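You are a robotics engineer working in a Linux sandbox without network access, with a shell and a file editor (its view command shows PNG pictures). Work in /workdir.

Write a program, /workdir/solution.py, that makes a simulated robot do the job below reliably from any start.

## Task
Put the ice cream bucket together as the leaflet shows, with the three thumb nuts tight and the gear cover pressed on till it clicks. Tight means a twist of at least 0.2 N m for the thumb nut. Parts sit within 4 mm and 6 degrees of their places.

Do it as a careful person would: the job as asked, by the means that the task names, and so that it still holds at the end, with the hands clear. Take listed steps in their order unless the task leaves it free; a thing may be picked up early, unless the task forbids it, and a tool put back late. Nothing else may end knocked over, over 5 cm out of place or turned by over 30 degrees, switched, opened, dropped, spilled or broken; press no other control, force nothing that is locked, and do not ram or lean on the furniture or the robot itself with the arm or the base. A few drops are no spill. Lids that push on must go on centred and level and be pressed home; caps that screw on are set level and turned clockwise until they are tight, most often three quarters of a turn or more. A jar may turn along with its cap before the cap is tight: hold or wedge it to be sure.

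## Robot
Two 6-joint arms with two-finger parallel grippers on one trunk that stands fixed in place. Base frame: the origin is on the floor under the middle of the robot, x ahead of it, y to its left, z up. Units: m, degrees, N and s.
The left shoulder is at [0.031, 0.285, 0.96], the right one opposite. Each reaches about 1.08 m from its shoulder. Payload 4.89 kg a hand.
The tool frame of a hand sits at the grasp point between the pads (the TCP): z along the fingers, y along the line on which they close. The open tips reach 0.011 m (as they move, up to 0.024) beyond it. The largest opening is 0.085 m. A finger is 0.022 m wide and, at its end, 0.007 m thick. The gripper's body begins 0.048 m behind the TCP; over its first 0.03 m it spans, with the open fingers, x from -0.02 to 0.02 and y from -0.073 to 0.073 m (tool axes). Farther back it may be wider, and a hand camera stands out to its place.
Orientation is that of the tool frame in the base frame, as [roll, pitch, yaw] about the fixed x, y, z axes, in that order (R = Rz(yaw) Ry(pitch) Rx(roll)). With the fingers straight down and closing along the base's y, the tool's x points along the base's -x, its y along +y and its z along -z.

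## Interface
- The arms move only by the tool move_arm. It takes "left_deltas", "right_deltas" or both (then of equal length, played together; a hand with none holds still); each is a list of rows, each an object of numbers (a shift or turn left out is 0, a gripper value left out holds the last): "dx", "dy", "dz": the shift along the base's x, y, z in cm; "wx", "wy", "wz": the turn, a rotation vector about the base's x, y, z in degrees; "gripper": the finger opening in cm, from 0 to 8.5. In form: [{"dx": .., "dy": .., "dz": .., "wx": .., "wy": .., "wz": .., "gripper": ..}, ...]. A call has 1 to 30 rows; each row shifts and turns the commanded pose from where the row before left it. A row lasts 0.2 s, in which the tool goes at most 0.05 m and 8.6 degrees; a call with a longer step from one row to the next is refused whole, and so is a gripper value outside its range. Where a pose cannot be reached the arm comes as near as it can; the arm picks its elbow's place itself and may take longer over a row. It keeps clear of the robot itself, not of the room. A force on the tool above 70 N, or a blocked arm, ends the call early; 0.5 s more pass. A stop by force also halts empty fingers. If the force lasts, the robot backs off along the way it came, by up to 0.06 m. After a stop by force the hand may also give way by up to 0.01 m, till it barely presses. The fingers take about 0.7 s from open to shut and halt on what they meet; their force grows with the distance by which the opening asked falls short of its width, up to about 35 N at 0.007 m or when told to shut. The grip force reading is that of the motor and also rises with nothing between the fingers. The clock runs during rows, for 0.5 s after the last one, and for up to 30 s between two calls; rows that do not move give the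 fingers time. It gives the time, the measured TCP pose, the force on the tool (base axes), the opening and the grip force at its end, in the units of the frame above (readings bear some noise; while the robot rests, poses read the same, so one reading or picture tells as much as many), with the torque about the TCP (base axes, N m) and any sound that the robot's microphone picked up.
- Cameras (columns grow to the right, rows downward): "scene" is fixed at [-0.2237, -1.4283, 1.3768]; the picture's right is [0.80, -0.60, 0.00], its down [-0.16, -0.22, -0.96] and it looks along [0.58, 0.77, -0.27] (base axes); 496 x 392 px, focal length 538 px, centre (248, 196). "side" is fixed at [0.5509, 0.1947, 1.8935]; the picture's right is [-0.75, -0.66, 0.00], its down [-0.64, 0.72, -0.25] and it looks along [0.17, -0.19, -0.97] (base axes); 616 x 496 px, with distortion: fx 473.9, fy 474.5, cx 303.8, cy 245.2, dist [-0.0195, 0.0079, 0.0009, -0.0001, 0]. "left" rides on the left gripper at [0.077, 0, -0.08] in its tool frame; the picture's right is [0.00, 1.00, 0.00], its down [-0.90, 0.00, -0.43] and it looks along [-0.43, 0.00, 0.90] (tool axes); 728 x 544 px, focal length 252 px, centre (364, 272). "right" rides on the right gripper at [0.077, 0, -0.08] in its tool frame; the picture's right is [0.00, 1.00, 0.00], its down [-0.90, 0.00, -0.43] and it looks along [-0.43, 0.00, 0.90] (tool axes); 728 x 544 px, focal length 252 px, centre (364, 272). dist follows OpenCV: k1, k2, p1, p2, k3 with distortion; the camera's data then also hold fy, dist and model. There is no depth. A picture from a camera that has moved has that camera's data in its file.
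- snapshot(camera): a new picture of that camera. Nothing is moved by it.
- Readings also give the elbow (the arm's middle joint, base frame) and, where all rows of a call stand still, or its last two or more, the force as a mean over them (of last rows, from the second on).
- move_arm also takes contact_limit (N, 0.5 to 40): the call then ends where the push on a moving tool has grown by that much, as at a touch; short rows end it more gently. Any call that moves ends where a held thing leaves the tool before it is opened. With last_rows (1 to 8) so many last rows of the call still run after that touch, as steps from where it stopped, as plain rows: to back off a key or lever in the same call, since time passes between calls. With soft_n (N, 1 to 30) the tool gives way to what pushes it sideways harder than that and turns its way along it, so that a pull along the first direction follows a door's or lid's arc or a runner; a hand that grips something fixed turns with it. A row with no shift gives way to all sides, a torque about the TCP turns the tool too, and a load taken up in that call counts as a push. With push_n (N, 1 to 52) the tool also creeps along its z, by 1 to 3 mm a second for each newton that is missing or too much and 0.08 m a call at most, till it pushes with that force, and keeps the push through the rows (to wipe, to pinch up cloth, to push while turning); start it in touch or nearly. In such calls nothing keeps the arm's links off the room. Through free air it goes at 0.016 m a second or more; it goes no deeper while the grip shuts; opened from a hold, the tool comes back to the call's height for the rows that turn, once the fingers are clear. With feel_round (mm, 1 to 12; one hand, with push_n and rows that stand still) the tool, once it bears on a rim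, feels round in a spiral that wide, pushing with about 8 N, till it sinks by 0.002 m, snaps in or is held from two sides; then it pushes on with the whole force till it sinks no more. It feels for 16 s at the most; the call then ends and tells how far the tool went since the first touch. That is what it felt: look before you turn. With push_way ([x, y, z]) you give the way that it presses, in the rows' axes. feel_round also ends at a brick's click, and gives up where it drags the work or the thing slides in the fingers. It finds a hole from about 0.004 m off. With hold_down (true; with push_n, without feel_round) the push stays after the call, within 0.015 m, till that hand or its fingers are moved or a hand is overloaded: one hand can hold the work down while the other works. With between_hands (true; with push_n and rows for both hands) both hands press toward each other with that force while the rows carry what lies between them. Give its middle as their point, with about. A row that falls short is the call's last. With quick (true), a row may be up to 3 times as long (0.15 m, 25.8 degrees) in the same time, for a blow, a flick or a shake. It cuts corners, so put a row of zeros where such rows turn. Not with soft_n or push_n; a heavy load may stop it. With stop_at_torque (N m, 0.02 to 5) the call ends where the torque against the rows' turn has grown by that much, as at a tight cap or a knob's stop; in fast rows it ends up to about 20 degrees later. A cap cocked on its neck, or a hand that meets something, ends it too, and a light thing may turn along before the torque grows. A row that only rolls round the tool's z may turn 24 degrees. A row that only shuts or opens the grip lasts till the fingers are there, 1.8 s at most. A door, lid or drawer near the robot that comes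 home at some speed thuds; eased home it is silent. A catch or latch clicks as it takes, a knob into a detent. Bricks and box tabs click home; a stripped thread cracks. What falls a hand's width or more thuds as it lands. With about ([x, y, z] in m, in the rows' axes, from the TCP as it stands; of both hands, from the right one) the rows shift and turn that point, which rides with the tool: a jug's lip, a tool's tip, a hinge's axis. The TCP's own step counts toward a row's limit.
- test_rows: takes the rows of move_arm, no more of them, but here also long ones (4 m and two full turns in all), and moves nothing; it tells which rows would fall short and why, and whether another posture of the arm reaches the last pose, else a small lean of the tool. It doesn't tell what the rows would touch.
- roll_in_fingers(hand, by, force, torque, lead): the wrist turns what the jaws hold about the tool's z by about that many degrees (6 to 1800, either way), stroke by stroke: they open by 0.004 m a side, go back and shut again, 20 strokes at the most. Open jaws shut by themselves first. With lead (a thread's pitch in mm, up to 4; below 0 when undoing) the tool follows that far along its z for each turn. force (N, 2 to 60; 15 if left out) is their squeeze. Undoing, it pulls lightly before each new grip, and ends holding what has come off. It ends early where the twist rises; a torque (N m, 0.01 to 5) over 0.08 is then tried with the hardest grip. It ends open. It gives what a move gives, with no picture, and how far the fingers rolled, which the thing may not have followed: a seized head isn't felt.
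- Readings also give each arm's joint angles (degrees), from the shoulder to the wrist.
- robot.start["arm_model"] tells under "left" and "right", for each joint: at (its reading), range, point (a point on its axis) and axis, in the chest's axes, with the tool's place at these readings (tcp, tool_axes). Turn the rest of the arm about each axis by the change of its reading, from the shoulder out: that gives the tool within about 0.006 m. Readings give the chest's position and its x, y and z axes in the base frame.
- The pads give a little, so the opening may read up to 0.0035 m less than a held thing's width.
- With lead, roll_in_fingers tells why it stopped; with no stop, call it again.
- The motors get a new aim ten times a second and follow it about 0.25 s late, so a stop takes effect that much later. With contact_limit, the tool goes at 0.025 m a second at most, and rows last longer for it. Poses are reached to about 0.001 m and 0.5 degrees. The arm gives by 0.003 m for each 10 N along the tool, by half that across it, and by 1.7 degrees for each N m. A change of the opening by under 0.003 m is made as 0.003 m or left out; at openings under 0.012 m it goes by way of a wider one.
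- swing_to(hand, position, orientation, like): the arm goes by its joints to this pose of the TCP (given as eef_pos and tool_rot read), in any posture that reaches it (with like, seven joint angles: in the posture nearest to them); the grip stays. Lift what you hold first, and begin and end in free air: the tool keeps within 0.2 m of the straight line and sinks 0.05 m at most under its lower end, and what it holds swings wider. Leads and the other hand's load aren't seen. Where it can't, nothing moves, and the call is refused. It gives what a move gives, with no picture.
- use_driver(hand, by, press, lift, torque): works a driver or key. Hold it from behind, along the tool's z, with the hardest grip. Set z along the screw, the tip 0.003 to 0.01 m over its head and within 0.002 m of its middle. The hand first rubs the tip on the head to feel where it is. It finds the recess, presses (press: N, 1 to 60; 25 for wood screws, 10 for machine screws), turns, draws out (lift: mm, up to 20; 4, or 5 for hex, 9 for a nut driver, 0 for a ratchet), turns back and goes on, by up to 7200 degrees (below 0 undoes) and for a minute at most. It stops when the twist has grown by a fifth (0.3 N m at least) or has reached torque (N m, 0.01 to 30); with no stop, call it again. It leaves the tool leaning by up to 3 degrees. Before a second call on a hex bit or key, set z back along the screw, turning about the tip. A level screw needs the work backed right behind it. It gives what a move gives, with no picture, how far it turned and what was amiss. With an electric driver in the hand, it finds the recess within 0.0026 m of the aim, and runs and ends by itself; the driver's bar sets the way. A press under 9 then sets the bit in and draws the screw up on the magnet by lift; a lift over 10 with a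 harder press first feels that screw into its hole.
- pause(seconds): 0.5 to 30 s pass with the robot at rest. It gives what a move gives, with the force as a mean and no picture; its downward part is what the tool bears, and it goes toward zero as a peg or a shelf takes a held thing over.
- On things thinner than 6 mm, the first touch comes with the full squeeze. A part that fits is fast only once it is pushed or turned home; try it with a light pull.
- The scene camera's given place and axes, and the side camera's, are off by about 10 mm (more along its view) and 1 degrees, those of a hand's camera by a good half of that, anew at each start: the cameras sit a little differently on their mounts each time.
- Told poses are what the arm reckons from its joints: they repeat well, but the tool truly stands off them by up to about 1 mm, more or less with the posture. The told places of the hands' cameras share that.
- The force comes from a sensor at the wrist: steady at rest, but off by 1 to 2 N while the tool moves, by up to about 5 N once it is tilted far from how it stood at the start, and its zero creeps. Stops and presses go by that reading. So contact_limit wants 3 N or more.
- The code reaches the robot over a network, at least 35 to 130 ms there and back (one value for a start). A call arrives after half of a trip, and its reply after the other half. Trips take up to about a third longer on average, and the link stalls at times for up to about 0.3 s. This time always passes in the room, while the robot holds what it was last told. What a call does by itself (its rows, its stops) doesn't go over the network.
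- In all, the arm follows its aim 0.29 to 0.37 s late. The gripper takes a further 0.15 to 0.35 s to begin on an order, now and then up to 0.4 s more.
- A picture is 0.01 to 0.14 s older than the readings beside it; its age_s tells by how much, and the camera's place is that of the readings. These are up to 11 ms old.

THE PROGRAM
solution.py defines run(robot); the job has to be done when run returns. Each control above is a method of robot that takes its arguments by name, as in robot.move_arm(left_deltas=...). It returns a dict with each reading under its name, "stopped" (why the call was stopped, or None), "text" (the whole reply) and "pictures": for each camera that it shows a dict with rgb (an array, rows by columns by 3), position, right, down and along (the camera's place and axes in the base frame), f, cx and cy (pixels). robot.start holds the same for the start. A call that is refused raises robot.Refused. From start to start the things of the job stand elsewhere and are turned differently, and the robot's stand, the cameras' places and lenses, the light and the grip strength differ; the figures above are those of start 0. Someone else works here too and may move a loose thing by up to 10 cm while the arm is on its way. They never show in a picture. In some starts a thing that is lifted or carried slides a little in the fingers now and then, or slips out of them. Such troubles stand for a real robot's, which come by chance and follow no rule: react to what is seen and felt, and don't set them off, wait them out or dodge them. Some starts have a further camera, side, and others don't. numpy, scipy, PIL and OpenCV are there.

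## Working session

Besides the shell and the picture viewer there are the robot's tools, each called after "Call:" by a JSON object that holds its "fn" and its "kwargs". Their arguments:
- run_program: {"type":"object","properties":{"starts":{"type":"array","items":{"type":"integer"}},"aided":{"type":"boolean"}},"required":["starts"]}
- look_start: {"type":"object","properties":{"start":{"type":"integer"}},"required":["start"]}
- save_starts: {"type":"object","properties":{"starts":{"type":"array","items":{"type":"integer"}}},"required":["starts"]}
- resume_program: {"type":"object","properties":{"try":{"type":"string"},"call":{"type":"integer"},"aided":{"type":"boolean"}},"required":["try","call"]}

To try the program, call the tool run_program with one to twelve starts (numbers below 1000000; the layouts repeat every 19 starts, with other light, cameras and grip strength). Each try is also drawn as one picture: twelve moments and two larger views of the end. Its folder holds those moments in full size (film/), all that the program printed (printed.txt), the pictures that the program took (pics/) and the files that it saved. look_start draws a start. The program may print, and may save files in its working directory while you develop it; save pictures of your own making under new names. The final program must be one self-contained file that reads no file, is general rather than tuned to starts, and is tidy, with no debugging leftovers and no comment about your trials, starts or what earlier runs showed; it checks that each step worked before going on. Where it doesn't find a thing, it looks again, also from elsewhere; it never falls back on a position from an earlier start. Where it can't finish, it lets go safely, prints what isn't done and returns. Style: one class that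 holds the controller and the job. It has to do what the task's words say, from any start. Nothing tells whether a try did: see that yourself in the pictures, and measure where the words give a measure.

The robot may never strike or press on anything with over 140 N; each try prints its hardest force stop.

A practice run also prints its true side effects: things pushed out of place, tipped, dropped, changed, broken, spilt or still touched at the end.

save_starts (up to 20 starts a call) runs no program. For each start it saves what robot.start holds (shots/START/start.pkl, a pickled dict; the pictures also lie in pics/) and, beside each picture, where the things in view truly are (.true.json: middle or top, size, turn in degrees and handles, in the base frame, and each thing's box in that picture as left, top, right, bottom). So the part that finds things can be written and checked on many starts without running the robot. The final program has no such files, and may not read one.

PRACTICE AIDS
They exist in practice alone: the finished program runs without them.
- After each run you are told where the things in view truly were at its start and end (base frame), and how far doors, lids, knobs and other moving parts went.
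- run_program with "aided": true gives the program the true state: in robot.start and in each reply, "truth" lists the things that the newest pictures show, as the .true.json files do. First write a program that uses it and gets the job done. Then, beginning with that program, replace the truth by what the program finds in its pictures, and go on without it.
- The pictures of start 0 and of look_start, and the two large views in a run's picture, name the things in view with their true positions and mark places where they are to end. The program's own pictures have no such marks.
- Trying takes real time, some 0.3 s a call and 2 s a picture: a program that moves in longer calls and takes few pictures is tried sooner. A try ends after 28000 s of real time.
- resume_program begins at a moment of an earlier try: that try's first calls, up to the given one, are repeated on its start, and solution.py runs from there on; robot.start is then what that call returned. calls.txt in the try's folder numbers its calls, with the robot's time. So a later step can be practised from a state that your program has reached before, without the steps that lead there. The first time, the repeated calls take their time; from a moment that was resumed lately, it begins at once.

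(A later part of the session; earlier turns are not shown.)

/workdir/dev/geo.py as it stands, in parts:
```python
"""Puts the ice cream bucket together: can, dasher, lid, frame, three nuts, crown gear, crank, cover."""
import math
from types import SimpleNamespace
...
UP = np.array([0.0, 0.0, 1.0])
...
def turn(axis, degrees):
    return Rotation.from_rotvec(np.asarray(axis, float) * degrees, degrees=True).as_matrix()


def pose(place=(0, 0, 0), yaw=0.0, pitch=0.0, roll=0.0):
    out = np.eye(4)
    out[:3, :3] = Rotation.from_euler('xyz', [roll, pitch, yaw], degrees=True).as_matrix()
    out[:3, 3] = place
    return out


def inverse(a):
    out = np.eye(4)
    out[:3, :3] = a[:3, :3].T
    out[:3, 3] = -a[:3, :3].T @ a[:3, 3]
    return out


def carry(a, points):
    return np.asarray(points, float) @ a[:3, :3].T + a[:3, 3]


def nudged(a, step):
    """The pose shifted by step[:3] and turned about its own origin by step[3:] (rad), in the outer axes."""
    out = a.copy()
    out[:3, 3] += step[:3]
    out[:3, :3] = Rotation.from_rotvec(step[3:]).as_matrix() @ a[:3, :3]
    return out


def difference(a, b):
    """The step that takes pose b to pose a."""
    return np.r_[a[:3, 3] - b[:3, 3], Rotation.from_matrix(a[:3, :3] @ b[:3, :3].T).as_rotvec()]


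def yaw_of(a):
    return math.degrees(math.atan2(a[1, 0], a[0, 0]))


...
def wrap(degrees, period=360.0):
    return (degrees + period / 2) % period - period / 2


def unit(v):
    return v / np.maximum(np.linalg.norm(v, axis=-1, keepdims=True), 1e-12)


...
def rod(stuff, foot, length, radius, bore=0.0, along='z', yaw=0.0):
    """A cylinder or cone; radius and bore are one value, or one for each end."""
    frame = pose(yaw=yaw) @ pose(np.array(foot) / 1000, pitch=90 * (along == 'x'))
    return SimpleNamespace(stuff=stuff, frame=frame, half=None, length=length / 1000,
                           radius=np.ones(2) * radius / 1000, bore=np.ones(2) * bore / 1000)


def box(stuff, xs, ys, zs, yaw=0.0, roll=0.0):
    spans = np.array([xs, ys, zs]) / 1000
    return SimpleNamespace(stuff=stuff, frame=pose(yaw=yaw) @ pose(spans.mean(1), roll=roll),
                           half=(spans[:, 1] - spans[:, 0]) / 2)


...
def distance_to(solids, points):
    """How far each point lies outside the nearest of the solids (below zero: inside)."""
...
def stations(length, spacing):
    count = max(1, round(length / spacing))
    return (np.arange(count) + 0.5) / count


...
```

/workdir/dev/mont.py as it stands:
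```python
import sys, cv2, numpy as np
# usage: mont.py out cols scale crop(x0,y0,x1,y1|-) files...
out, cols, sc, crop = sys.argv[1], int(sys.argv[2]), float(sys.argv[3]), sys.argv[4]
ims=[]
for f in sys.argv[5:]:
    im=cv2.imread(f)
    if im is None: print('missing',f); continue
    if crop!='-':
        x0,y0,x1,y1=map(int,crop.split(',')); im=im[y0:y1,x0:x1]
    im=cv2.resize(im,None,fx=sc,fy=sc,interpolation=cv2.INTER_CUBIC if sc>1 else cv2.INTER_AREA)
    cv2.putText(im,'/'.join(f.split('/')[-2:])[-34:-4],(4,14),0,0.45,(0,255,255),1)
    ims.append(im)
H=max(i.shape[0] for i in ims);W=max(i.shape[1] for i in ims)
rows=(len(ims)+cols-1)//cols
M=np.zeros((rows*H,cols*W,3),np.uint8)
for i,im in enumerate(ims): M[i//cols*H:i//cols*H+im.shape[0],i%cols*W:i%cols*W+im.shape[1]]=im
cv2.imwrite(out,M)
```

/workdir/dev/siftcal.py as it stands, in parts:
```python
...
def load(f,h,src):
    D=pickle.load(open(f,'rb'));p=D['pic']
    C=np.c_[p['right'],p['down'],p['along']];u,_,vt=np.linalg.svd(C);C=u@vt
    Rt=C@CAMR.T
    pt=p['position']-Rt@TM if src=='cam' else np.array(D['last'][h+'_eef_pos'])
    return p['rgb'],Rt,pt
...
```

View /workdir/pics/m.png

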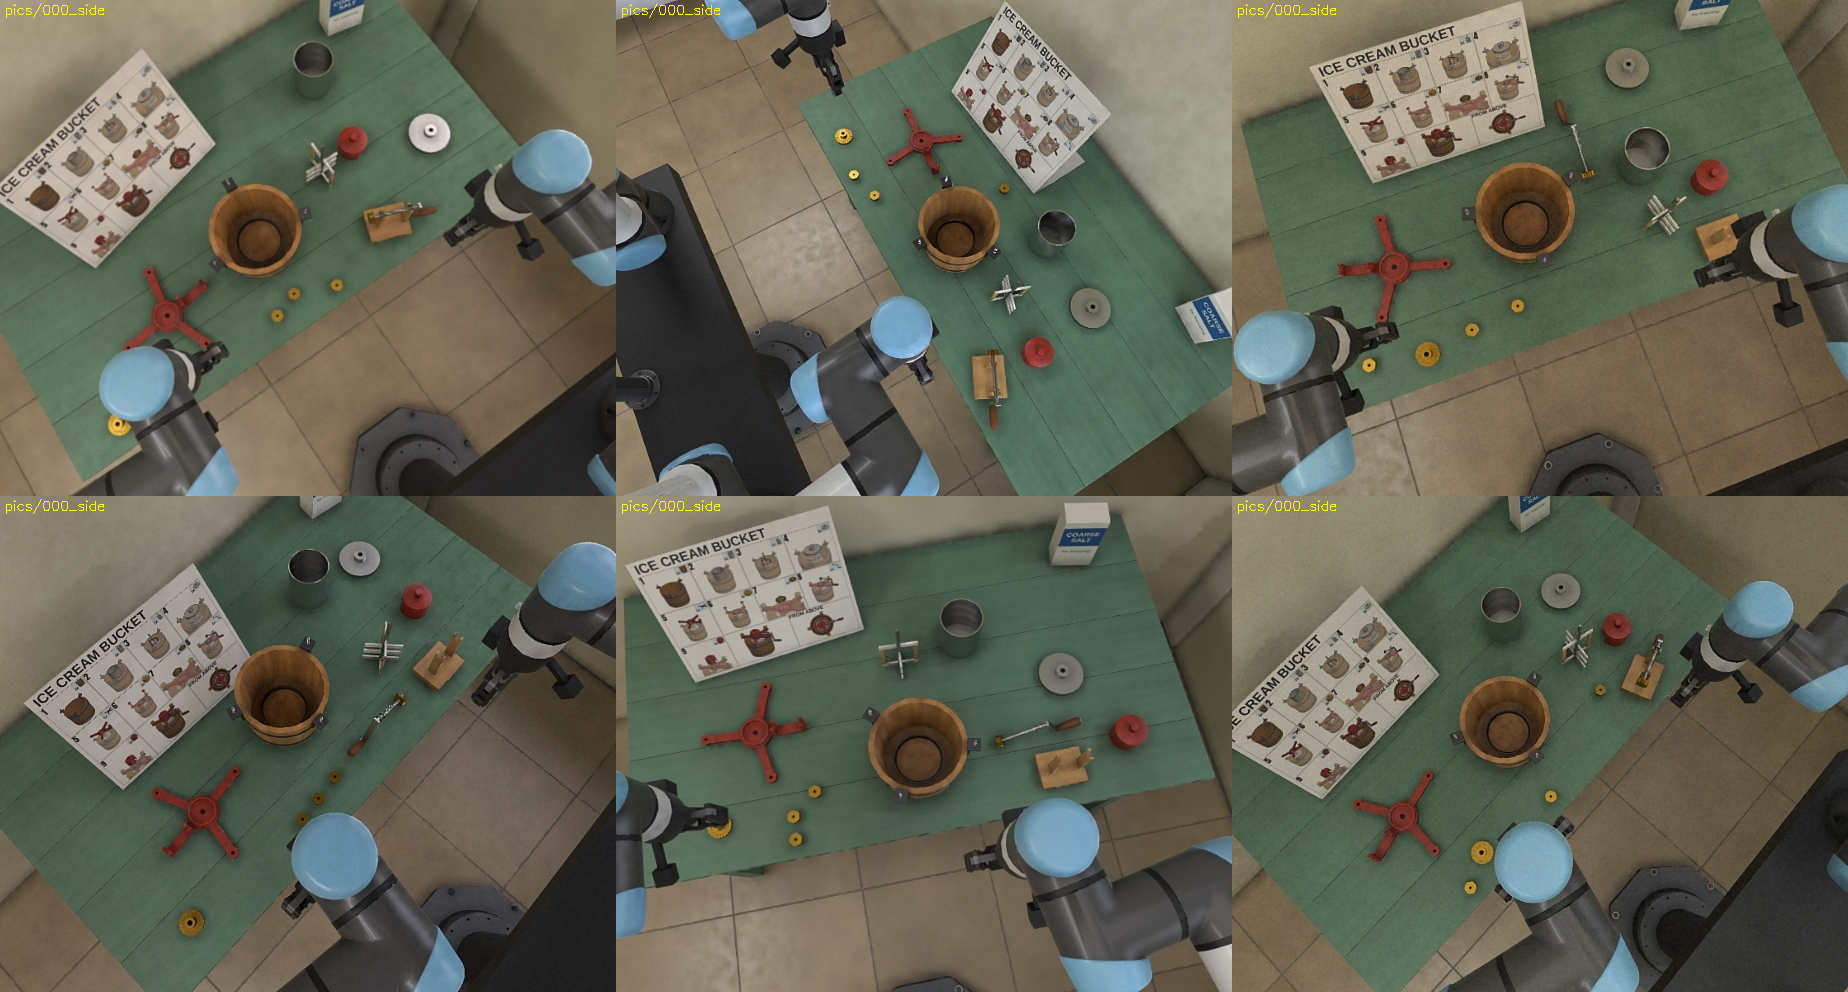

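```bash
cd /workdir; mkdir -p src; cp dev/geo.py src/a_geo.py; cat >> src/a_geo.py <<'E'


def skin_of(solids, spacing):
    """Points all over the solids' surfaces."""
    points = []
    for solid in solids:
        if solid.half is not None:
            steps = [np.linspace(-1, 1, 2 + int(2 * half / spacing)) for half in solid.half]
            grid = np.stack(np.meshgrid(*steps), -1).reshape(-1, 3)
            own = grid[abs(grid).max(1) == 1] * solid.half
        else:
            angle, share = np.meshgrid(2 * np.pi * stations(2 * np.pi * solid.radius.max() + 4 * spacing, spacing),
                                       np.linspace(0, 1, 2 + int(solid.length / spacing)))
            radius = np.interp(share, [0, 1], solid.radius)
            own = np.stack([radius * np.cos(angle), radius * np.sin(angle), share * solid.length], -1).reshape(-1, 3)
        points.append(carry(solid.frame, own))
    points = np.concatenate(points)
    return points[distance_to(solids, points) > -0.0005]
E
sed -i 's/^import math$/import math\nfrom functools import lru_cache/' src/a_geo.py
cat > src/b_parts.py <<'E'


# ---------------------------------------------------------------- the parts, each about the middle of its foot

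STUDS = (75.0, 180.0, -75.0)
STUD_CIRCLE = 113.0


def part_solids():
    def wall(z):
        return 88.2 + 12 * np.array(z) / 140

    bucket = [rod('wood', (0, 0, 0), 140, (87.7, 99.7), (76.5, 88.5)), rod('wood', (0, 0, 0), 12, 78),
              rod('seat', (0, 0, 12), 14, 79, 51)]
    bucket += [rod('iron', (0, 0, z), 13.5, wall([z, z + 13.5]), wall([z, z + 13.5]) - 1) for z in (17, 98.8)]
    frame = [rod('red', (0, 0, 0), 11.2, 37, 5.9), rod('red', (0, 0, 11.2), 6.3, 31.5, 27.4),
             box('red', (35, 113.7), (-10.6, 10.6), (0, 10))]
    for yaw in STUDS:
        bucket += [box('iron', (99, 125), (-13, 13), (138, 146), yaw),
                   rod('steel', (STUD_CIRCLE, 0, 146), 28.5, 2.7, yaw=yaw)]
        frame += [box('red', (35, 106), (-9.7, 9.7), (0, 10), yaw), rod('red', (STUD_CIRCLE, 0, 0), 11.4, 12, 3.7, yaw=yaw)]
    rest = [box('wood', (-51, 51), (-40, 40), (0, 14.5))]
    for solids, stuff, foot, seat, places in ((frame, 'red', 10, 31.2, (46, 110)), (rest, 'wood', 14.5, 90.1, (-25.3, 38.7))):
        for x in places:
            solids.append(box(stuff, (x - 3.8, x + 3.8), (-11, 11), (foot, seat)))
            solids += [box(stuff, (x - 3.8, x + 3.8), ys, (seat, seat + 13.3)) for ys in ((-11, -5.4), (5.4, 11))]
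    dasher = [rod('shiny', (0, 0, 0), 163, 4.9)]
    dasher += [box('steel', (-43.6, 43.6), (-2, 2), zs) for zs in ((0, 11.7), (87.8, 99.6))]
    dasher += [box('wood', (34, 43.6), (-1.5, 1.5), (11.7, 87.8), yaw) for yaw in (0, 180)]
    dasher += [box('steel', (-2, 2), (-43.6, 43.6), (z - 4.7, z + 4.7)) for z in (17, 42, 67)]
    crank = [rod('brass', (14.1, 0, 0), 11.1, 13.5, along='x'), rod('steel', (25.2, 0, 0), 105.6, 3.9, along='x'),
             rod('steel', (100.5, 0, 0), 4, 7.3, along='x'), rod('steel', (115.5, 0, 0), 4, 7.3, along='x'),
             box('shiny', (130.8, 135.8), (-6.2, 6.2), (-76.9, 6.9)),
             rod('brown', (135.8, 0, -69.5), 20.2, (6.8, 9.7), along='x'), rod('brown', (156, 0, -69.5), 27.8, 9.7, along='x'),
             rod('brown', (183.8, 0, -69.5), 7.2, (9.7, 6.6), along='x')]
    return dict(bucket=bucket, frame=frame, rest=rest, dasher=dasher, crank=crank,
                can=[rod('shiny', (0, 0, 0), 114.7, 48, 45.2), rod('steel', (0, 0, 0), 3, 45.2)],
                lid=[rod('steel', (0, 0, 0), 12.7, 52.3, 5.6), rod('steel', (0, 0, 12.7), 16, 14.9, 5.6)],
                nut=[rod('brass', (0, 0, 0), 17, 13.4, 2.8)],
                gear=[rod('brass', (0, 0, 0), 6.9, 26, 5.1), rod('brass', (0, 0, 6.9), 14.7, 10.4, 5.1)],
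                cover=[rod('red', (0, 0, 0), 44.6, 35.7), rod('red', (0, 0, 44.6), 19, 8.9)])


SOLIDS = part_solids()
SKINS = {kind: skin_of(solids, 0.007) for kind, solids in SOLIDS.items()}
BOUNDS = {kind: (skin.min(0), skin.max(0)) for kind, skin in SKINS.items()}
E
cat > src/c_arm.py <<'E'


# ---------------------------------------------------------------- the arms and hands

HANDS = ('left', 'right')
DOWN = pose(pitch=180)
SHOULDER = np.array([0.06, 0.42, 0.96])
UPPER_ARM, FOREARM, SIDE_STEP, WRIST_LINK, HAND_LENGTH = 0.425, 0.392, 0.134, 0.1, 0.242
JOINT_RANGES = np.array([[-170, 170], [-95, 112], [2, 164], [-66, 273], [-170, 170], [-175, 175]])
FULL_STRETCH = 0.812
WIDEST = 0.085


def cross(a, b):
    return np.array([a[1] * b[2] - a[2] * b[1], a[2] * b[0] - a[0] * b[2], a[0] * b[1] - a[1] * b[0]])


def mirror(hand):
    return np.array([1.0, 1.0 if hand == 'left' else -1.0, 1.0])


def posture(hand, tool):
    """The elbow-up posture for a tool pose: joint angles, stretch, and points along wrist and forearm."""
    flip = mirror(hand)
    x, z = tool[:3, 0] * flip, tool[:3, 2] * flip
    wrist = tool[:3, 3] * flip - HAND_LENGTH * z - SHOULDER
    heading = math.atan2(wrist[1], wrist[0]) + math.asin(min(1.0, SIDE_STEP / math.hypot(wrist[0], wrist[1])))
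    ahead = np.array([math.cos(heading), math.sin(heading), 0])
    aside = cross(ahead, UP)
    link = unit(cross(aside, z))
    joint = wrist - WRIST_LINK * link
    stretch = math.hypot(joint @ ahead, joint[2])
    elbow = math.acos(min(1.0, (stretch ** 2 - UPPER_ARM ** 2 - FOREARM ** 2) / (2 * UPPER_ARM * FOREARM)))
    lift = math.atan2(joint @ ahead, joint[2]) - math.atan2(FOREARM * math.sin(elbow), UPPER_ARM + FOREARM * math.cos(elbow))
    angles = np.degrees([-heading, lift, elbow, lift + elbow + math.atan2(link[2], link @ ahead),
                         math.acos(min(1.0, max(-1.0, z @ aside))), math.atan2(x @ cross(z, link), -x @ link)])
    knee, end = UPPER_ARM * (ahead * math.sin(lift) + UP * math.cos(lift)), joint - SIDE_STEP * aside
    balls = [wrist, wrist + 0.05 * z, (wrist + joint) / 2, joint, (joint + end) / 2]
    balls += [end + share * (knee - end) for share in (0, 0.15, 0.3, 0.45, 0.6)]
    within = (angles > JOINT_RANGES[:, 0] + 3).all() and (angles < JOINT_RANGES[:, 1] - 3).all()
    return SimpleNamespace(angles=angles, stretch=stretch, balls=(np.array(balls) + SHOULDER) * flip,
                           reached=within and stretch <= FULL_STRETCH and 25 < angles[4] < 155)


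def drawn_in(hand, tool):
    """The pose, drawn toward the shoulder as far as is needed to reach it."""
    for _ in range(6):
        beyond = posture(hand, tool).stretch - FULL_STRETCH
        if beyond <= 0:
            break
        tool = pose(unit((SHOULDER * mirror(hand) - tool[:3, 3]) * (1, 1, 0)) * (beyond + 0.002)) @ tool
    return tool


def raised(a, height):
    return pose(UP * height) @ a


def glide(a, b, pace=0.045, long_way=False):
    """Poses from a (left out) to b, a row apart, that turn about the vertical as far as they can."""
    change = b[:3, :3] @ a[:3, :3].T
    yaw = math.degrees(math.atan2(change[1, 0] - change[0, 1], change[0, 0] + change[1, 1]))
    yaw -= math.copysign(360, yaw) * long_way
    step = difference(b, a)
    step[3:] = Rotation.from_matrix(turn(UP, -yaw) @ change).as_rotvec()
    count = max(1, math.ceil(np.linalg.norm(step[:3]) / pace), math.ceil(math.hypot(yaw, math.degrees(np.linalg.norm(step[3:]))) / 7.5))
    return [nudged(nudged(a, share * step), np.r_[0, 0, 0, 0, 0, math.radians(share * yaw)])
            for share in np.arange(1, count + 1) / count]


def tip_reach(gap):
    """How far the finger tips stand beyond the TCP at this opening."""
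    return 0.024 - 0.0571 * (1 - math.sqrt(1 - (gap / 0.1142 - 0.103) ** 2))


def finger_solids(gap):
    """Pads, fingers, links and palm of a gripper, in its tool frame."""
    y, tip = gap * 500, tip_reach(gap) * 1000
    solids = []
    for yaw in (0, 180):
        solids += [box('hand', (-11, 11), (y, y + 7), (tip - 37.5, tip), yaw),
                   box('hand', (-8, 8), (y + 7, y + 13), (tip - 42, tip - 8), yaw),
                   box('hand', (-14, 14), (0.8 * y, y + 17), (-60, tip - 37), yaw),
                   box('hand', (-14, 14), (y + 17, y + 33), (-60, tip - 43), yaw),
                   box('hand', (-14, 14), (y, min(y + 48, 74)), (-70, tip - 57), yaw)]
    return solids + [box('hand', (-20, 20), (-68, 68), (-120, -48))]


@lru_cache(maxsize=None)
def hand_skin(gap_mm):
    """Points all over a hand with its camera."""
    bulk = [rod('hand', (0, 0, -190), 110, 42), box('hand', (58, 112), (-25, 25), (-125, -70)),
            box('hand', (30, 90), (-10, 10), (-150, -100))]
    return np.r_[skin_of(finger_solids(gap_mm / 1000), 0.009), skin_of(bulk, 0.015)]
E
python - <<'E'
import pickle,numpy as np
for s in range(19):
    d=pickle.load(open(f'/workdir/shots/{s}/start.pkl','rb'))
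    if s<19: print(s,d['chest position'],np.round(d['arm_model']['left']['joints'][0]['point'],3) if 'joints' in d['arm_model']['left'] else list(d['arm_model']['left'])[:3],end='; ')
E
```

```text
0 [-0.0001, 0.0, 0.96] ['at', 'range', 'point']; 1 [0.0001, -0.0001, 0.9601] ['at', 'range', 'point']; 2 [0.0001, -0.0002, 0.9601] ['at', 'range', 'point']; 3 [-0.0001, 0.0, 0.9599] ['at', 'range', 'point']; 4 [-0.0001, 0.0, 0.96] ['at', 'range', 'point']; 5 [-0.0, -0.0001, 0.9601] ['at', 'range', 'point']; 6 [0.0001, -0.0001, 0.96] ['at', 'range', 'point']; 7 [0.0, -0.0003, 0.9599] ['at', 'range', 'point']; 8 [0.0002, -0.0001, 0.9601] ['at', 'range', 'point']; 9 [-0.0, -0.0001, 0.96] ['at', 'range', 'point']; 10 [0.0, -0.0002, 0.96] ['at', 'range', 'point']; 11 [0.0, -0.0001, 0.9602] ['at', 'range', 'point']; 12 [-0.0002, -0.0001, 0.9598] ['at', 'range', 'point']; 13 [0.0002, 0.0, 0.9599] ['at', 'range', 'point']; 14 [0.0003, -0.0001, 0.96] ['at', 'range', 'point']; 15 [0.0003, 0.0, 0.96] ['at', 'range', 'point']; 16 [0.0001, -0.0, 0.96] ['at', 'range', 'point']; 17 [0.0001, 0.0002, 0.9599] ['at', 'range', 'point']; 18 [0.0002, 0.0, 0.96] ['at', 'range', 'point']; 
```

```bash
cd /workdir; cat > src/d_plan.py <<'E'


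# ---------------------------------------------------------------- how each part is held, and where it belongs

TABLE = 0.74
ROUND = tuple(range(0, 360, 15))


def handling(seat, rise, low, width, opening, spots, round_part=True, most_tilt=60):
    """seat: height of its origin in the bucket; rise: how far it is let down into its place; low: height of
    the pads' lowest corner; spots: (x, y, yaw) of the grips.  All in mm and degrees."""
    return SimpleNamespace(seat=seat / 1000, rise=rise / 1000, low=low / 1000, width=width / 1000,
                           opening=opening / 1000, spots=spots, round=round_part, most_tilt=most_tilt)


def on_wall(radius):
    return [(*(turn(UP, yaw) @ (0, side * radius, 0))[:2], yaw) for yaw in ROUND for side in (1, -1)]


CENTRED = [(0, 0, yaw) for yaw in ROUND]
PARTS = dict(
    bucket=handling(0, 0, 112, 13, 36, on_wall(93), round_part=False, most_tilt=40),
    can=handling(12, 128, 90, 5, 26, on_wall(46.6)),
    dasher=handling(15, 112, 132, 10, 36, CENTRED),
    lid=handling(117, 61, 14.5, 30, 52, CENTRED),
    frame=handling(146, 32, 1.5, 74, 85, [(0, 0, yaw) for yaw in (52.5, 232.5, -52.5, 127.5)], round_part=False),
    nut=handling(157.4, 17, 5, 25, 46, CENTRED),
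    gear=handling(157.2, 21, 11, 21, 42, CENTRED),
    crank=handling(181, 16, -9, 8, 30, [(x, 0, yaw) for x in (78, 68, 88) for yaw in (0, 180)], round_part=False),
    cover=handling(157.2, 38, 22, 71, 85, CENTRED, round_part=False))


@lru_cache(maxsize=None)
def grips_of(kind):
    """Tool poses in a part's own frame, each with its tilt about the closing line."""
    part, grips = PARTS[kind], []
    for tilt in range(-part.most_tilt, part.most_tilt + 1, 10):
        height = part.low + 0.008 * math.cos(math.radians(tilt)) + 0.011 * abs(math.sin(math.radians(tilt)))
        for x, y, yaw in part.spots:
            grip = pose((x / 1000, y / 1000, height), yaw, 180 + tilt) @ pose(UP * (0.008 - tip_reach(part.width)))
            grips.append((grip, tilt))
    return grips
E
cat > dev/probe1.py <<'E'

import pickle
np.set_printoptions(precision=4,suppress=True,linewidth=200)
NAMES={'ice cream bucket':'bucket','cream can':'can','dasher':'dasher','can lid':'lid','gear frame':'frame','crown gear':'gear','bucket crank':'crank','gear cover':'cover','thumb nut':'nut','crank rest':'rest'}
MID={'bucket':(-0.013,0,0.0875),'can':(0,0,0.0575),'dasher':(0,0,0.0825),'lid':(0,0,0.0145),'frame':(-0.0045,0,0.023),'gear':(0,0,0.011),'cover':(0,0,0.033),'nut':(0,0,0.0085),'rest':(0,0,0.052),'crank':(0.1027,0,-0.033)}
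def true_pose(t):
    n=NAMES[t['name']]
    T=pose(t['centre'],t['yaw'],-t['tilt'] if n=='crank' else 0)@pose(-np.array(MID[n]))
    if n!='crank' and t['foot_top_z'][0]==0.74: T[2,3]=0.74
    return SimpleNamespace(kind=n,pose=T,raw=t)
class P:
    def __init__(self, robot):
        self.robot, self.now = robot, dict(robot.start); self.things=[]
    def call(self, name, **arguments):
        reply = getattr(self.robot, name)(**arguments)
        self.now.update(reply)
        ex=[l for l in reply['text'].split('\n') if l.strip() and not l.startswith(('left', 'right', 'chest', 'time'))]
        if name!='snapshot' and (reply['stopped'] or len(ex)>0): print('   >',name,reply['stopped'],'|',' / '.join(ex)[:420])
        return reply
    def tool(self, hand):
        roll, pitch, yaw = self.now[hand + '_tool_rot']
        return pose(self.now[hand + '_eef_pos'], yaw, pitch, roll)
    def st(self,h,msg=''):
        n=self.now;print(msg,h[0],n[h+'_eef_pos'],'F',n[h+'_contact_force'],'T',n[h+'_torque'],'gap',n[h+'_finger_gap'],n[h+'_gripper_force'],'t',n['time'])
    def truth(self,show=()):
        seen={}
        for cam in ('side','scene'):
            for t in self.call('snapshot',camera=cam)['truth']:
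                if t['name'] in NAMES and not any(o['name']==t['name'] and np.linalg.norm(np.array(o['centre'])-t['centre'])<0.01 for o in seen.values()): seen[len(seen)]=t
            if len(seen)==12: break
        self.things=[true_pose(t) for t in seen.values()]
        b=self.get('bucket').pose
        for t in self.things:
            if t.kind in show: print('   TRUE',t.kind,(inverse(b)@t.pose)[:3,3]*1000 if t.kind!='bucket' else b[:3,3],'yaw',round(wrap(t.raw['yaw']-(yaw_of(b) if t.kind!='bucket' else 0)),1),'tilt',t.raw['tilt'],t.raw['foot_top_z'])
    def get(self,kind): return [t for t in self.things if t.kind==kind][0]
    def snap(self,cam,name):
        out=self.call('snapshot',camera=cam);pic=out['pictures'][cam]
        pickle.dump(dict(pic=pic,truth=out.get('truth'),last={k:v for k,v in self.now.items() if k!='pictures'}),open(name+'.pkl','wb'));cv2.imwrite(name+'.png',pic['rgb'][...,::-1])
    def follow(self, hand, path, gap=None, **options):
        for first in range(0, len(path), 30):
            rows, last = [], self.tool(hand)
            for goal in path[first:first + 30]:
                step = difference(goal, last) if not first or rows else difference(goal, path[first-1])
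                last = goal
                rows.append(dict(zip(('dx', 'dy', 'dz', 'wx', 'wy', 'wz'), np.r_[100 * step[:3], np.degrees(step[3:])].tolist())))
            if gap is not None: rows[0]['gripper'] = 100 * gap
            if self.call('move_arm', **{hand + '_deltas': rows}, **options)['stopped']: return False
        return True
    def move(self,hand,goal,gap=None,pace=0.045,**o):
        return self.follow(hand,glide(self.tool(hand),goal,pace)+[goal],gap,**o)
    def grip(self,hand,gap):
        self.call('move_arm',**{hand+'_deltas':[dict(gripper=100*gap)]})
    def room(self, hand, tool, gap, load=None, skip=None):
        skin = hand_skin(round(gap * 1000))
        if load is not None: skin = np.r_[skin, carry(load[1], SKINS[load[0]])]
        balls = posture(hand, tool).balls
        points, radii = np.r_[carry(tool, skin), balls], np.r_[np.zeros(len(skin)), np.full(len(balls), 0.055)]
        least = 0.04
        for thing in self.things:
            if thing is not skip:
                local = carry(inverse(thing.pose), points)
                low, high = BOUNDS[thing.kind]
                near = np.maximum(low - local, local - high).max(1) - radii < least
                if near.any(): least = min(least, (distance_to(SOLIDS[thing.kind], local[near]) - radii[near]).min())
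        return min(least,(points[:,2]-radii).min()-TABLE+0.008)
    def travel(self,hand,goal,gap,load=None,skip=None,open_=None):
        start=self.tool(hand);best=None
        r0,r1=self.room(hand,start,gap,load,skip),self.room(hand,goal,gap,load,skip)
        for lift in (None,0,.05,.1,.15,.2):
            for long_way in (False,True):
                a,b=(start,goal) if lift is None else [raised(p,max(start[2,3],goal[2,3])+lift-p[2,3]) for p in (start,goal)]
                path=[drawn_in(hand,p) for p in glide(start,a,0.04)+[a]+glide(a,b,0.04,long_way)+[b]+glide(b,goal,0.04)+[goal]]
                ps=[posture(hand,p) for p in [start]+path]
                if not all(p.reached for p in ps[1:]) or abs(np.diff([p.angles for p in ps],axis=0)).max()>60: continue
                sl=min(self.room(hand,p,gap,load,skip)-min(0.03,r0+0.3*np.linalg.norm(p[:3,3]-start[:3,3]),r1+0.3*np.linalg.norm(p[:3,3]-goal[:3,3])) for p in path)
                if best is None or sl>best[0]: best=(sl,path)
                break
            if best and best[0]>-0.002: break
        full=[]
        for a,b in zip([start]+best[1],best[1]): full+=glide(a,b,0.048)
        return self.follow(hand,full,open_)
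    def plan(self,thing,goal,hands=HANDS,upright=False):
        part=PARTS[thing.kind];O=[]
        for hand in hands:
            for g,tilt in grips_of(thing.kind):
                if upright and tilt: continue
                p=thing.pose@g;a=posture(hand,p)
                if not a.reached or not posture(hand,raised(p,0.05)).reached: continue
                for yaw in (ROUND if part.round else (0,)):
                    G=goal@pose(yaw=yaw);q=G@g;b=posture(hand,q)
                    if b.reached and posture(hand,raised(q,part.rise+0.045)).reached:
                        O.append((abs(tilt)+0.05*abs(a.angles[5]-b.angles[5])+0.03*abs(b.angles[5])+30*(a.stretch+b.stretch)+15*(p[2,2]+1),hand,g,G,tilt))
        O.sort(key=lambda o:o[0])
        for need in (0.01,0.004,0.001):
            for c,hand,g,G,tilt in O[:600]:
                if self.room(hand,thing.pose@g,part.opening,skip=thing)>need and self.room(hand,G@g,min(.085,part.width+0.014),skip=thing)>need:
                    print('PLAN',thing.kind,hand,'tilt',tilt,'need',need);return hand,g,G
        raise Exception('no plan')
    def pick(self,thing,hand,g,tag):
        part=PARTS[thing.kind];p=thing.pose@g
        self.travel(hand,drawn_in(hand,raised(p,0.07)),part.opening,open_=part.opening);self.snap(hand,tag+'_a')
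        self.move(hand,raised(p,0.03));self.move(hand,p,pace=0.01,contact_limit=6);self.grip(hand,0);self.st(hand,'gripped')
        held=inverse(self.tool(hand))@thing.pose
        held=pose((0,-carry(held,g[:3,3])[1],0))@held
        self.move(hand,raised(self.tool(hand),0.05),pace=0.02);self.st(hand,'lifted');self.snap(hand,tag+'_b')
        return held
    def over(self,thing,hand,held,G,tag):
        part=PARTS[thing.kind];q=G@inverse(held)
        self.travel(hand,raised(q,part.rise+0.045),part.width,(thing.kind,held),thing)
        self.move(hand,raised(q,part.rise+0.006),pace=0.02);self.move(hand,raised(q,part.rise+0.003));self.snap(hand,tag+'_c');self.truth([thing.kind,'bucket'])
        return q
    def depth(self,hand,q):
        print('   off',(self.tool(hand)[:3,3]-q[:3,3])*1000,end=' ');self.st(hand)
    def leave(self,thing,hand,tag):
        part=PARTS[thing.kind]
        self.grip(hand,min(.085,part.width+0.014));self.move(hand,raised(self.tool(hand),0.03),pace=0.015);self.move(hand,drawn_in(hand,raised(self.tool(hand),0.05)));self.snap(hand,tag+'_d');self.truth([thing.kind,'bucket','can','dasher'])
    def park(self,hand):
        self.travel(hand,pose(np.array([0.45,0.5,1.08])*mirror(hand))@DOWN,0.085)
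    def simple(self,kind):
        thing=self.get(kind);part=PARTS[kind]
        hand,g,G=self.plan(thing,raised(self.get('bucket').pose,part.seat))
        self.park([h for h in HANDS if h!=hand][0])
        held=self.pick(thing,hand,g,kind);q=self.over(thing,hand,held,G,kind)
        self.move(hand,raised(q,-0.004),pace=0.005,contact_limit=5);self.depth(hand,q)
        return thing,hand,q
E
cat > dev/e5.py <<'E'
def run(robot):
    s=P(robot);s.truth()
    s.park('left');s.park('right');s.truth()
    for kind in ('can','dasher','lid','frame'):
        thing,hand,q=s.simple(kind);s.leave(thing,hand,kind)
E
cat src/a_geo.py src/b_parts.py src/c_arm.py src/d_plan.py dev/probe1.py dev/e5.py > solution.py; python -c "
exec(open('solution.py').read());print(len(hand_skin(30)),{k:len(v) for k,v in SKINS.items()});print(posture('left',pose([0.5303, 0.182, 1.0556])@DOWN).angles,posture('right',pose([0.5056, -0.2414, 1.0843])@DOWN).angles)"
```

```text
1265 {'bucket': 3013, 'frame': 978, 'rest': 896, 'dasher': 708, 'crank': 454, 'can': 936, 'lid': 221, 'nut': 64, 'gear': 106, 'cover': 336}
[ 12.1145   3.7019  99.0481 102.75    90.      12.1145] [  5.6329  -3.6057 102.0935  98.4878  90.       5.6329]
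```

Call:
{"fn": "run_program", "kwargs": {"starts": [12], "aided": true}}

```text
start 12: the program ran to its end; ended at 138 s after 82 calls; force stops 0; side effects: none; picture: runs/006_start12/film.png
truly, at the start (base frame, m): ice cream bucket middle [0.736, 0.058, 0.827], turned -177.0 degrees; cream can middle [0.974, -0.261, 0.797], turned -37.0 degrees; dasher middle [0.725, -0.146, 0.822], turned 111.0 degrees; can lid middle [1.001, -0.458, 0.754], turned -28.0 degrees; gear frame middle [0.846, 0.438, 0.763], turned 93.0 degrees; crown gear middle [0.635, 0.388, 0.751], turned -52.0 degrees; bucket crank middle [0.72, -0.345, 0.802], turned -100.0 degrees; gear cover middle [0.992, -0.066, 0.773], turned -28.0 degrees; thumb nut middle [0.777, 0.255, 0.748], turned -136.0 degrees; thumb nut middle [0.663, 0.264, 0.748], turned -164.0 degrees; thumb nut middle [0.646, 0.47, 0.748], turned -158.0 degrees; crank rest middle [0.726, -0.314, 0.792], turned -100.0 degrees
truly, at the end (base frame, m): ice cream bucket middle [0.736, 0.058, 0.827], turned -177.0 degrees; cream can middle [0.723, 0.057, 0.813], turned -11.0 degrees; dasher middle [0.753, -0.087, 0.822], turned 111.0 degrees; can lid middle [0.724, 0.057, 0.875], turned 3.0 degrees; gear frame middle [0.728, 0.058, 0.915], turned -177.0 degrees; crown gear middle [0.635, 0.388, 0.751], turned -52.0 degrees; bucket crank middle [0.72, -0.345, 0.802], turned -100.0 degrees; gear cover middle [0.992, -0.066, 0.773], turned -28.0 degrees; thumb nut middle [0.777, 0.255, 0.748], turned -136.0 degrees; thumb nut middle [0.663, 0.264, 0.748], turned -164.0 degrees; thumb nut middle [0.646, 0.47, 0.748], turned -158.0 degrees; leaflet middle [1.094, 0.223, 0.873], turned -89.0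 degrees; crank rest middle [0.726, -0.314, 0.792], turned -100.0 degrees
 [-0.05, -0.02, 0.0] gap 0.0 25.1 t 68.2
   TRUE bucket [0.723  0.0573 0.74  ] yaw -177.0 tilt 0 [0.74, 0.915]
   TRUE can [ 0.0345  0.3183 15.5   ] yaw 166.0 tilt 0 [0.756, 0.871]
   TRUE dasher [-22.388 145.691   0.   ] yaw -72.0 tilt 0 [0.74, 0.905]
PLAN lid right tilt -10 need 0.01
gripped r [0.9986, -0.4577, 0.7796] F [0.4, 0.4, -0.4] T [0.02, 0.02, 0.0] gap 0.0303 31.0 t 86.3
lifted r [0.9986, -0.4578, 0.8297] F [0.9, 0.3, -0.9] T [-0.02, 0.05, -0.05] gap 0.0303 30.5 t 87.8
   TRUE bucket [0.723  0.0573 0.74  ] yaw -177.0 tilt 0 [0.74, 0.915]
   TRUE lid [  0.0345   0.3183 180.5   ] yaw -180.0 tilt 0 [0.92, 0.95]
   > move_arm stopped in row 14 (right hand): the force on the tool changed by as much as was asked; the commanded pose now lies on the row's line, as far along as the tool got | stopped in row 14 (right hand): the force on the tool changed by as much as was asked; the commanded pose now lies on the row's line, as far along as the tool got
   off [ 0.3837 -0.02    4.1013]  r [0.7214, 0.056, 0.9007] F [0.0, 0.1, 0.8] T [0.0, -0.04, -0.04] gap 0.0303 30.8 t 100.1
   TRUE bucket [0.723  0.0573 0.74  ] yaw -177.0 tilt 0 [0.74, 0.915]
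   TRUE can [ 0.0345  0.3183 15.5   ] yaw 166.0 tilt 0 [0.756, 0.871]
   TRUE dasher [-22.388 145.691   0.   ] yaw -72.0 tilt 0 [0.74, 0.905]
   TRUE lid [ -0.9641   0.3706 120.5   ] yaw -180.0 tilt 0 [0.861, 0.89]
PLAN frame left tilt 0 need 0.01
gripped l [0.846, 0.4426, 0.7566] F [-1.0, 0.4, 0.7] T [-0.42, -0.15, -0.1] gap 0.0744 30.6 t 121.0
lifted l [0.8459, 0.4429, 0.8066] F [0.0, 0.8, -3.7] T [-0.15, 0.01, -0.01] gap 0.0744 30.6 t 122.5
   TRUE bucket [0.723  0.0573 0.74  ] yaw -177.0 tilt 0 [0.74, 0.915]
   TRUE frame [ -0.511   -0.4187 180.    ] yaw 0.0 tilt 0 [0.92, 0.966]
   > move_arm stopped in row 8 (left hand): the force on the tool changed by as much as was asked; the commanded pose now lies on the row's line, as far along as the tool got | stopped in row 8 (left hand): the force on the tool changed by as much as was asked; the commanded pose now lies on the row's line, as far along as the tool got
   off [0.3431 0.2918 5.8999]  l [0.7232, 0.0578, 0.9085] F [-0.4, 0.1, -2.4] T [0.12, -0.08, 0.06] gap 0.0744 31.2 t 132.9
   TRUE bucket [0.723  0.0573 0.74  ] yaw -177.0 tilt 0 [0.74, 0.915]
   TRUE can [ 0.0345  0.3183 15.5   ] yaw 166.0 tilt 0 [0.756, 0.871]
   TRUE dasher [-22.388 145.691   0.   ] yaw -72.0 tilt 0 [0.74, 0.905]
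   TRUE frame [ -0.511   -0.4187 152.    ] yaw 0.0 tilt 0 [0.892, 0.937]
```

```bash
cd /workdir; head -22 runs/006_start12/printed.txt | cut -c1-220; cd runs/006_start12; python ../../dev/mont.py ../../pics/m.png 4 0.62 - {can,dasher,lid,frame}_{a,b,c,d}.png
```

```text
PLAN can right tilt 0 need 0.004
gripped r [0.9375, -0.2896, 0.8541] F [-0.5, -0.1, 0.3] T [-0.03, -0.03, -0.01] gap 0.0041 28.3 t 22.1
lifted r [0.9369, -0.2897, 0.9039] F [0.3, -0.1, -2.6] T [-0.03, 0.09, 0.0] gap 0.0041 27.4 t 23.6
   TRUE bucket [0.723  0.0573 0.74  ] yaw -177.0 tilt 0 [0.74, 0.915]
   TRUE can [  1.0855   1.2646 143.5   ] yaw 165.0 tilt 0 [0.883, 0.999]
   > move_arm stopped in row 29 (right hand): the force on the tool changed by as much as was asked; the commanded pose now lies on the row's line, as far along as the tool got | stopped in row 29 (right hand): the force
   off [ 0.3808 -0.0689  4.0004]  r [0.7023, 0.0157, 0.8701] F [0.1, 0.6, -1.6] T [-0.12, 0.02, 0.02] gap 0.0041 28.1 t 37.4
   TRUE bucket [0.723  0.0573 0.74  ] yaw -177.0 tilt 0 [0.74, 0.915]
   TRUE can [ 0.0345  0.3183 15.5   ] yaw 166.0 tilt 0 [0.756, 0.871]
   TRUE dasher [  8.6615 203.1447   0.    ] yaw -72.0 tilt 0 [0.74, 0.905]
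PLAN dasher right tilt 0 need 0.01
gripped r [0.7257, -0.1463, 0.8958] F [0.0, 0.1, -0.4] T [0.0, -0.02, 0.0] gap 0.0 25.1 t 53.6
lifted r [0.7254, -0.1456, 0.9464] F [0.0, -0.3, -0.5] T [0.03, -0.02, -0.04] gap 0.0 25.4 t 55.2
   TRUE bucket [0.723  0.0573 0.74  ] yaw -177.0 tilt 0 [0.74, 0.915]
   TRUE dasher [-22.388 145.691   0.   ] yaw -72.0 tilt 0 [0.74, 0.905]
   off [ 0.0243  0.483  -5.2   ]  r [0.7235, 0.0581, 0.9056] F [0.1, 0.4, -0.2] T [-0.05, -0.02, 0.0] gap 0.0 25.1 t 68.2
   TRUE bucket [0.723  0.0573 0.74  ] yaw -177.0 tilt 0 [0.74, 0.915]
   TRUE can [ 0.0345  0.3183 15.5   ] yaw 166.0 tilt 0 [0.756, 0.871]
   TRUE dasher [-22.388 145.691   0.   ] yaw -72.0 tilt 0 [0.74, 0.905]
PLAN lid right tilt -10 need 0.01
gripped r [0.9986, -0.4577, 0.7796] F [0.4, 0.4, -0.4] T [0.02, 0.02, 0.0] gap 0.0303 31.0 t 86.3
lifted r [0.9986, -0.4578, 0.8297] F [0.9, 0.3, -0.9] T [-0.02, 0.05, -0.05] gap 0.0303 30.5 t 87.8
```

View /workdir/pics/m.png

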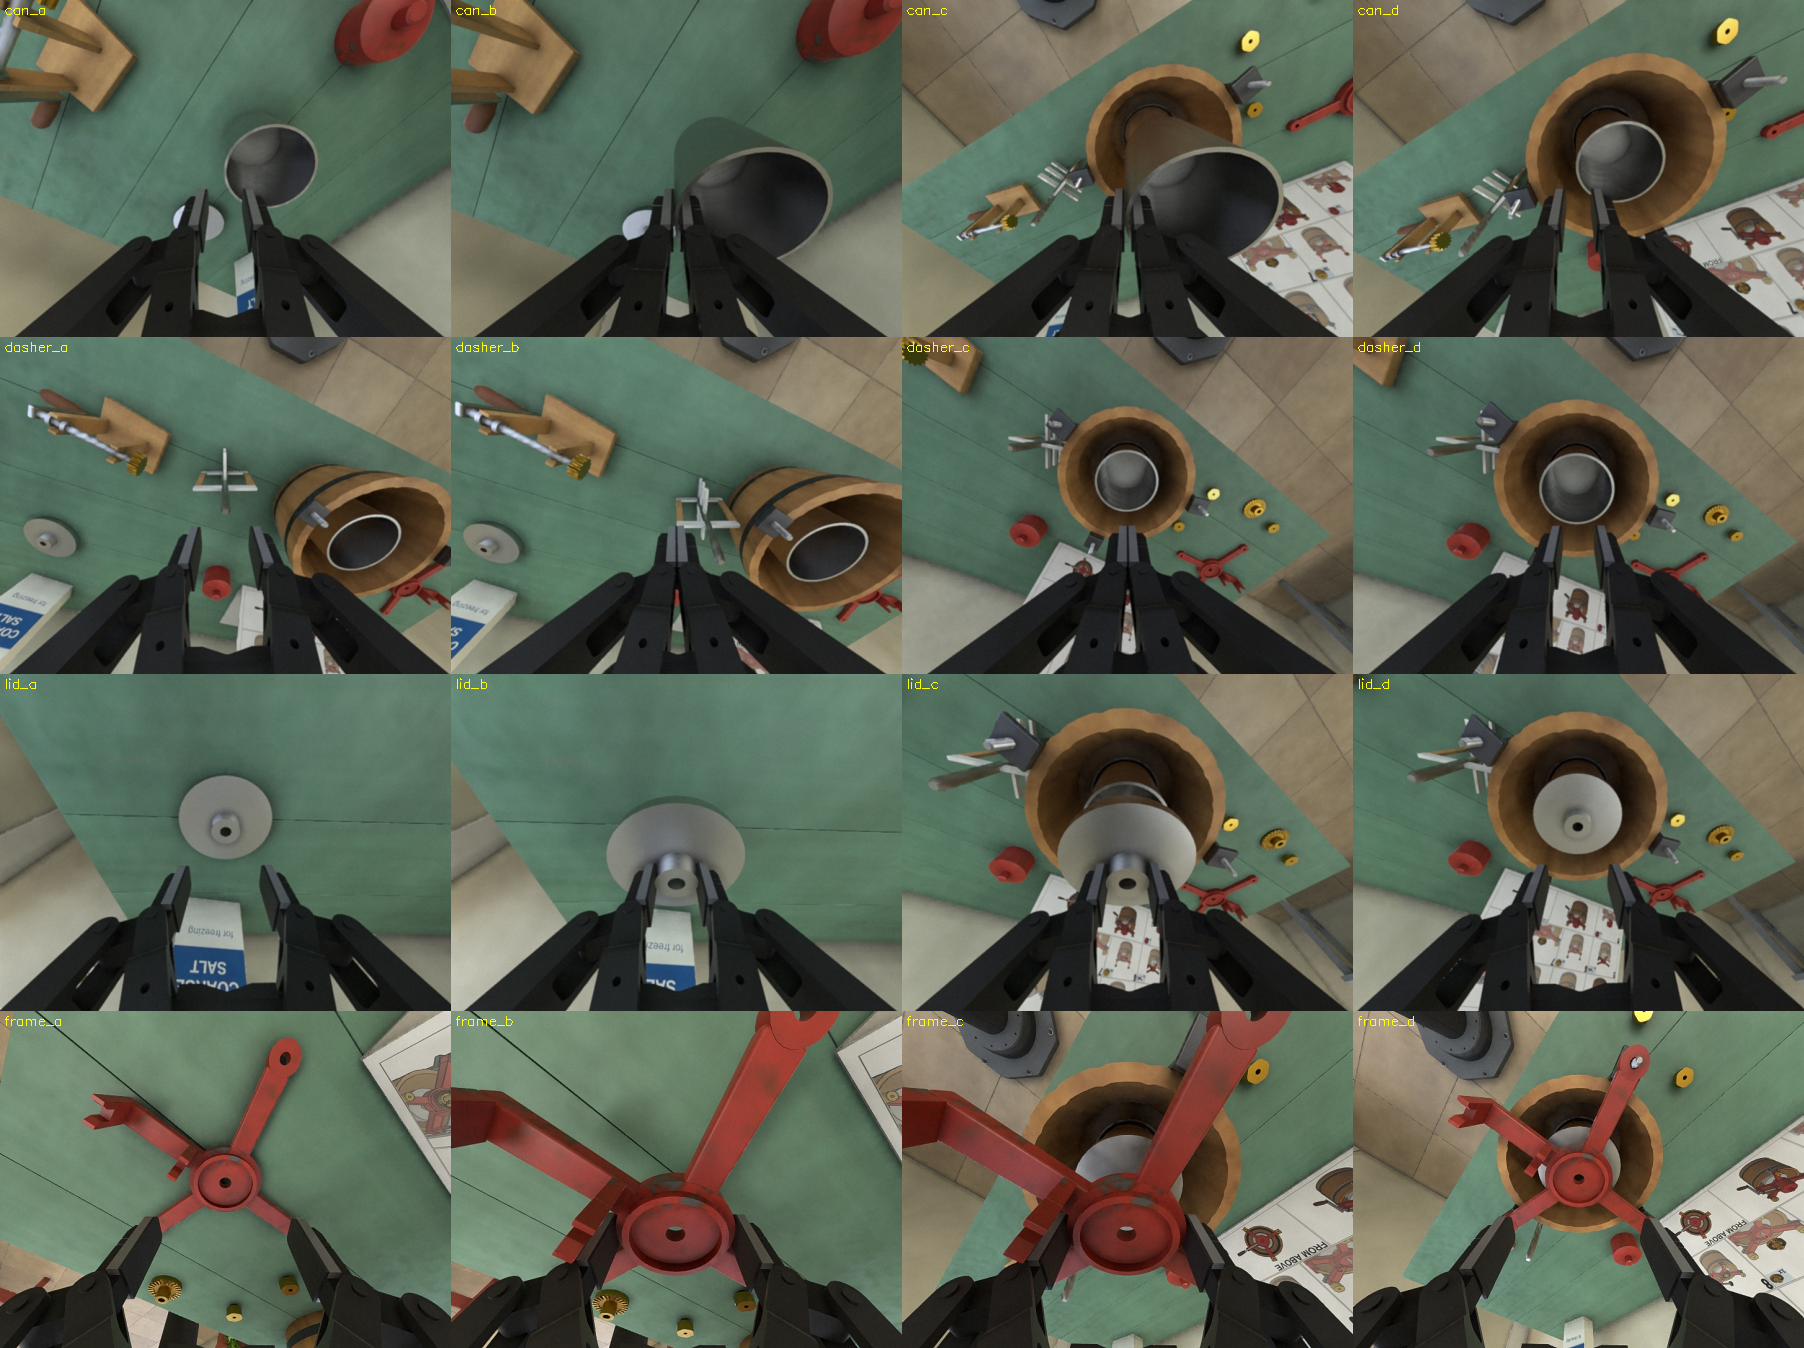

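```bash
cd /workdir; sed -i 's/can=handling(12, /can=handling(15.5, /; s/dasher=handling(15,/dasher=handling(18.5,/; s/lid=handling(117,/lid=handling(120.5,/; s/frame=handling(146, 32/frame=handling(152, 32/; s/nut=handling(157.4, 17/nut=handling(163.4, 12/; s/gear=handling(157.2/gear=handling(163.2/; s/crank=handling(181/crank=handling(187/; s/cover=handling(157.2/cover=handling(163.2/' src/d_plan.py
python - <<'E'
s=open('dev/probe1.py').read()
s=s.replace("""        held=self.pick(thing,hand,g,kind);q=""","""        held=self.pick(thing,hand,g,kind)
        if self.now[hand+'_finger_gap']<0.002:
            self.truth();return self.simple(kind)
        q=""")
s=s.replace("print('   >',name,reply['stopped'],'|',' / '.join(ex)[:420])","print('   >',name,' / '.join(ex).replace('the commanded pose now lies on the row\\'s line, as far along as the tool got','').replace('the force on the tool changed by as much as was asked','touch')[:500])")
s=s.replace("self.truth([thing.kind,'bucket'])","self.truth([thing.kind])").replace("self.truth([thing.kind,'bucket','can','dasher'])","self.truth([thing.kind])")
open('dev/probe1.py','w').write(s)
E
cat > dev/e5.py <<'E'
def run(robot):
    s=P(robot);s.truth()
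    s.park('left');s.park('right');s.truth()
    for kind in ('can','dasher','lid','frame'):
        thing,hand,q=s.simple(kind);s.leave(thing,hand,kind)
    s.truth(['bucket','can','dasher','lid','frame'])
    thing=s.get('nut');G=s.get('bucket').pose@pose(yaw=75)@pose((0.113,0,0.1634))
    hand,g,G=s.plan(thing,G,upright=True)
    held=s.pick(thing,hand,g,'nut');q=s.over(thing,hand,held,G,'nut')
    s.move(hand,raised(q,-0.002),pace=0.002,contact_limit=4);s.depth(hand,q);s.truth(['nut'])
    for i in range(3):
        r=s.call('roll_in_fingers',hand=hand,by=720,lead=1.0,torque=0.35);s.depth(hand,q);s.truth(['nut','bucket']);s.snap(hand,f'nut_r{i}')
E
cat src/a_geo.py src/b_parts.py src/c_arm.py src/d_plan.py dev/probe1.py dev/e5.py > solution.py
```

```text
(no output)
```

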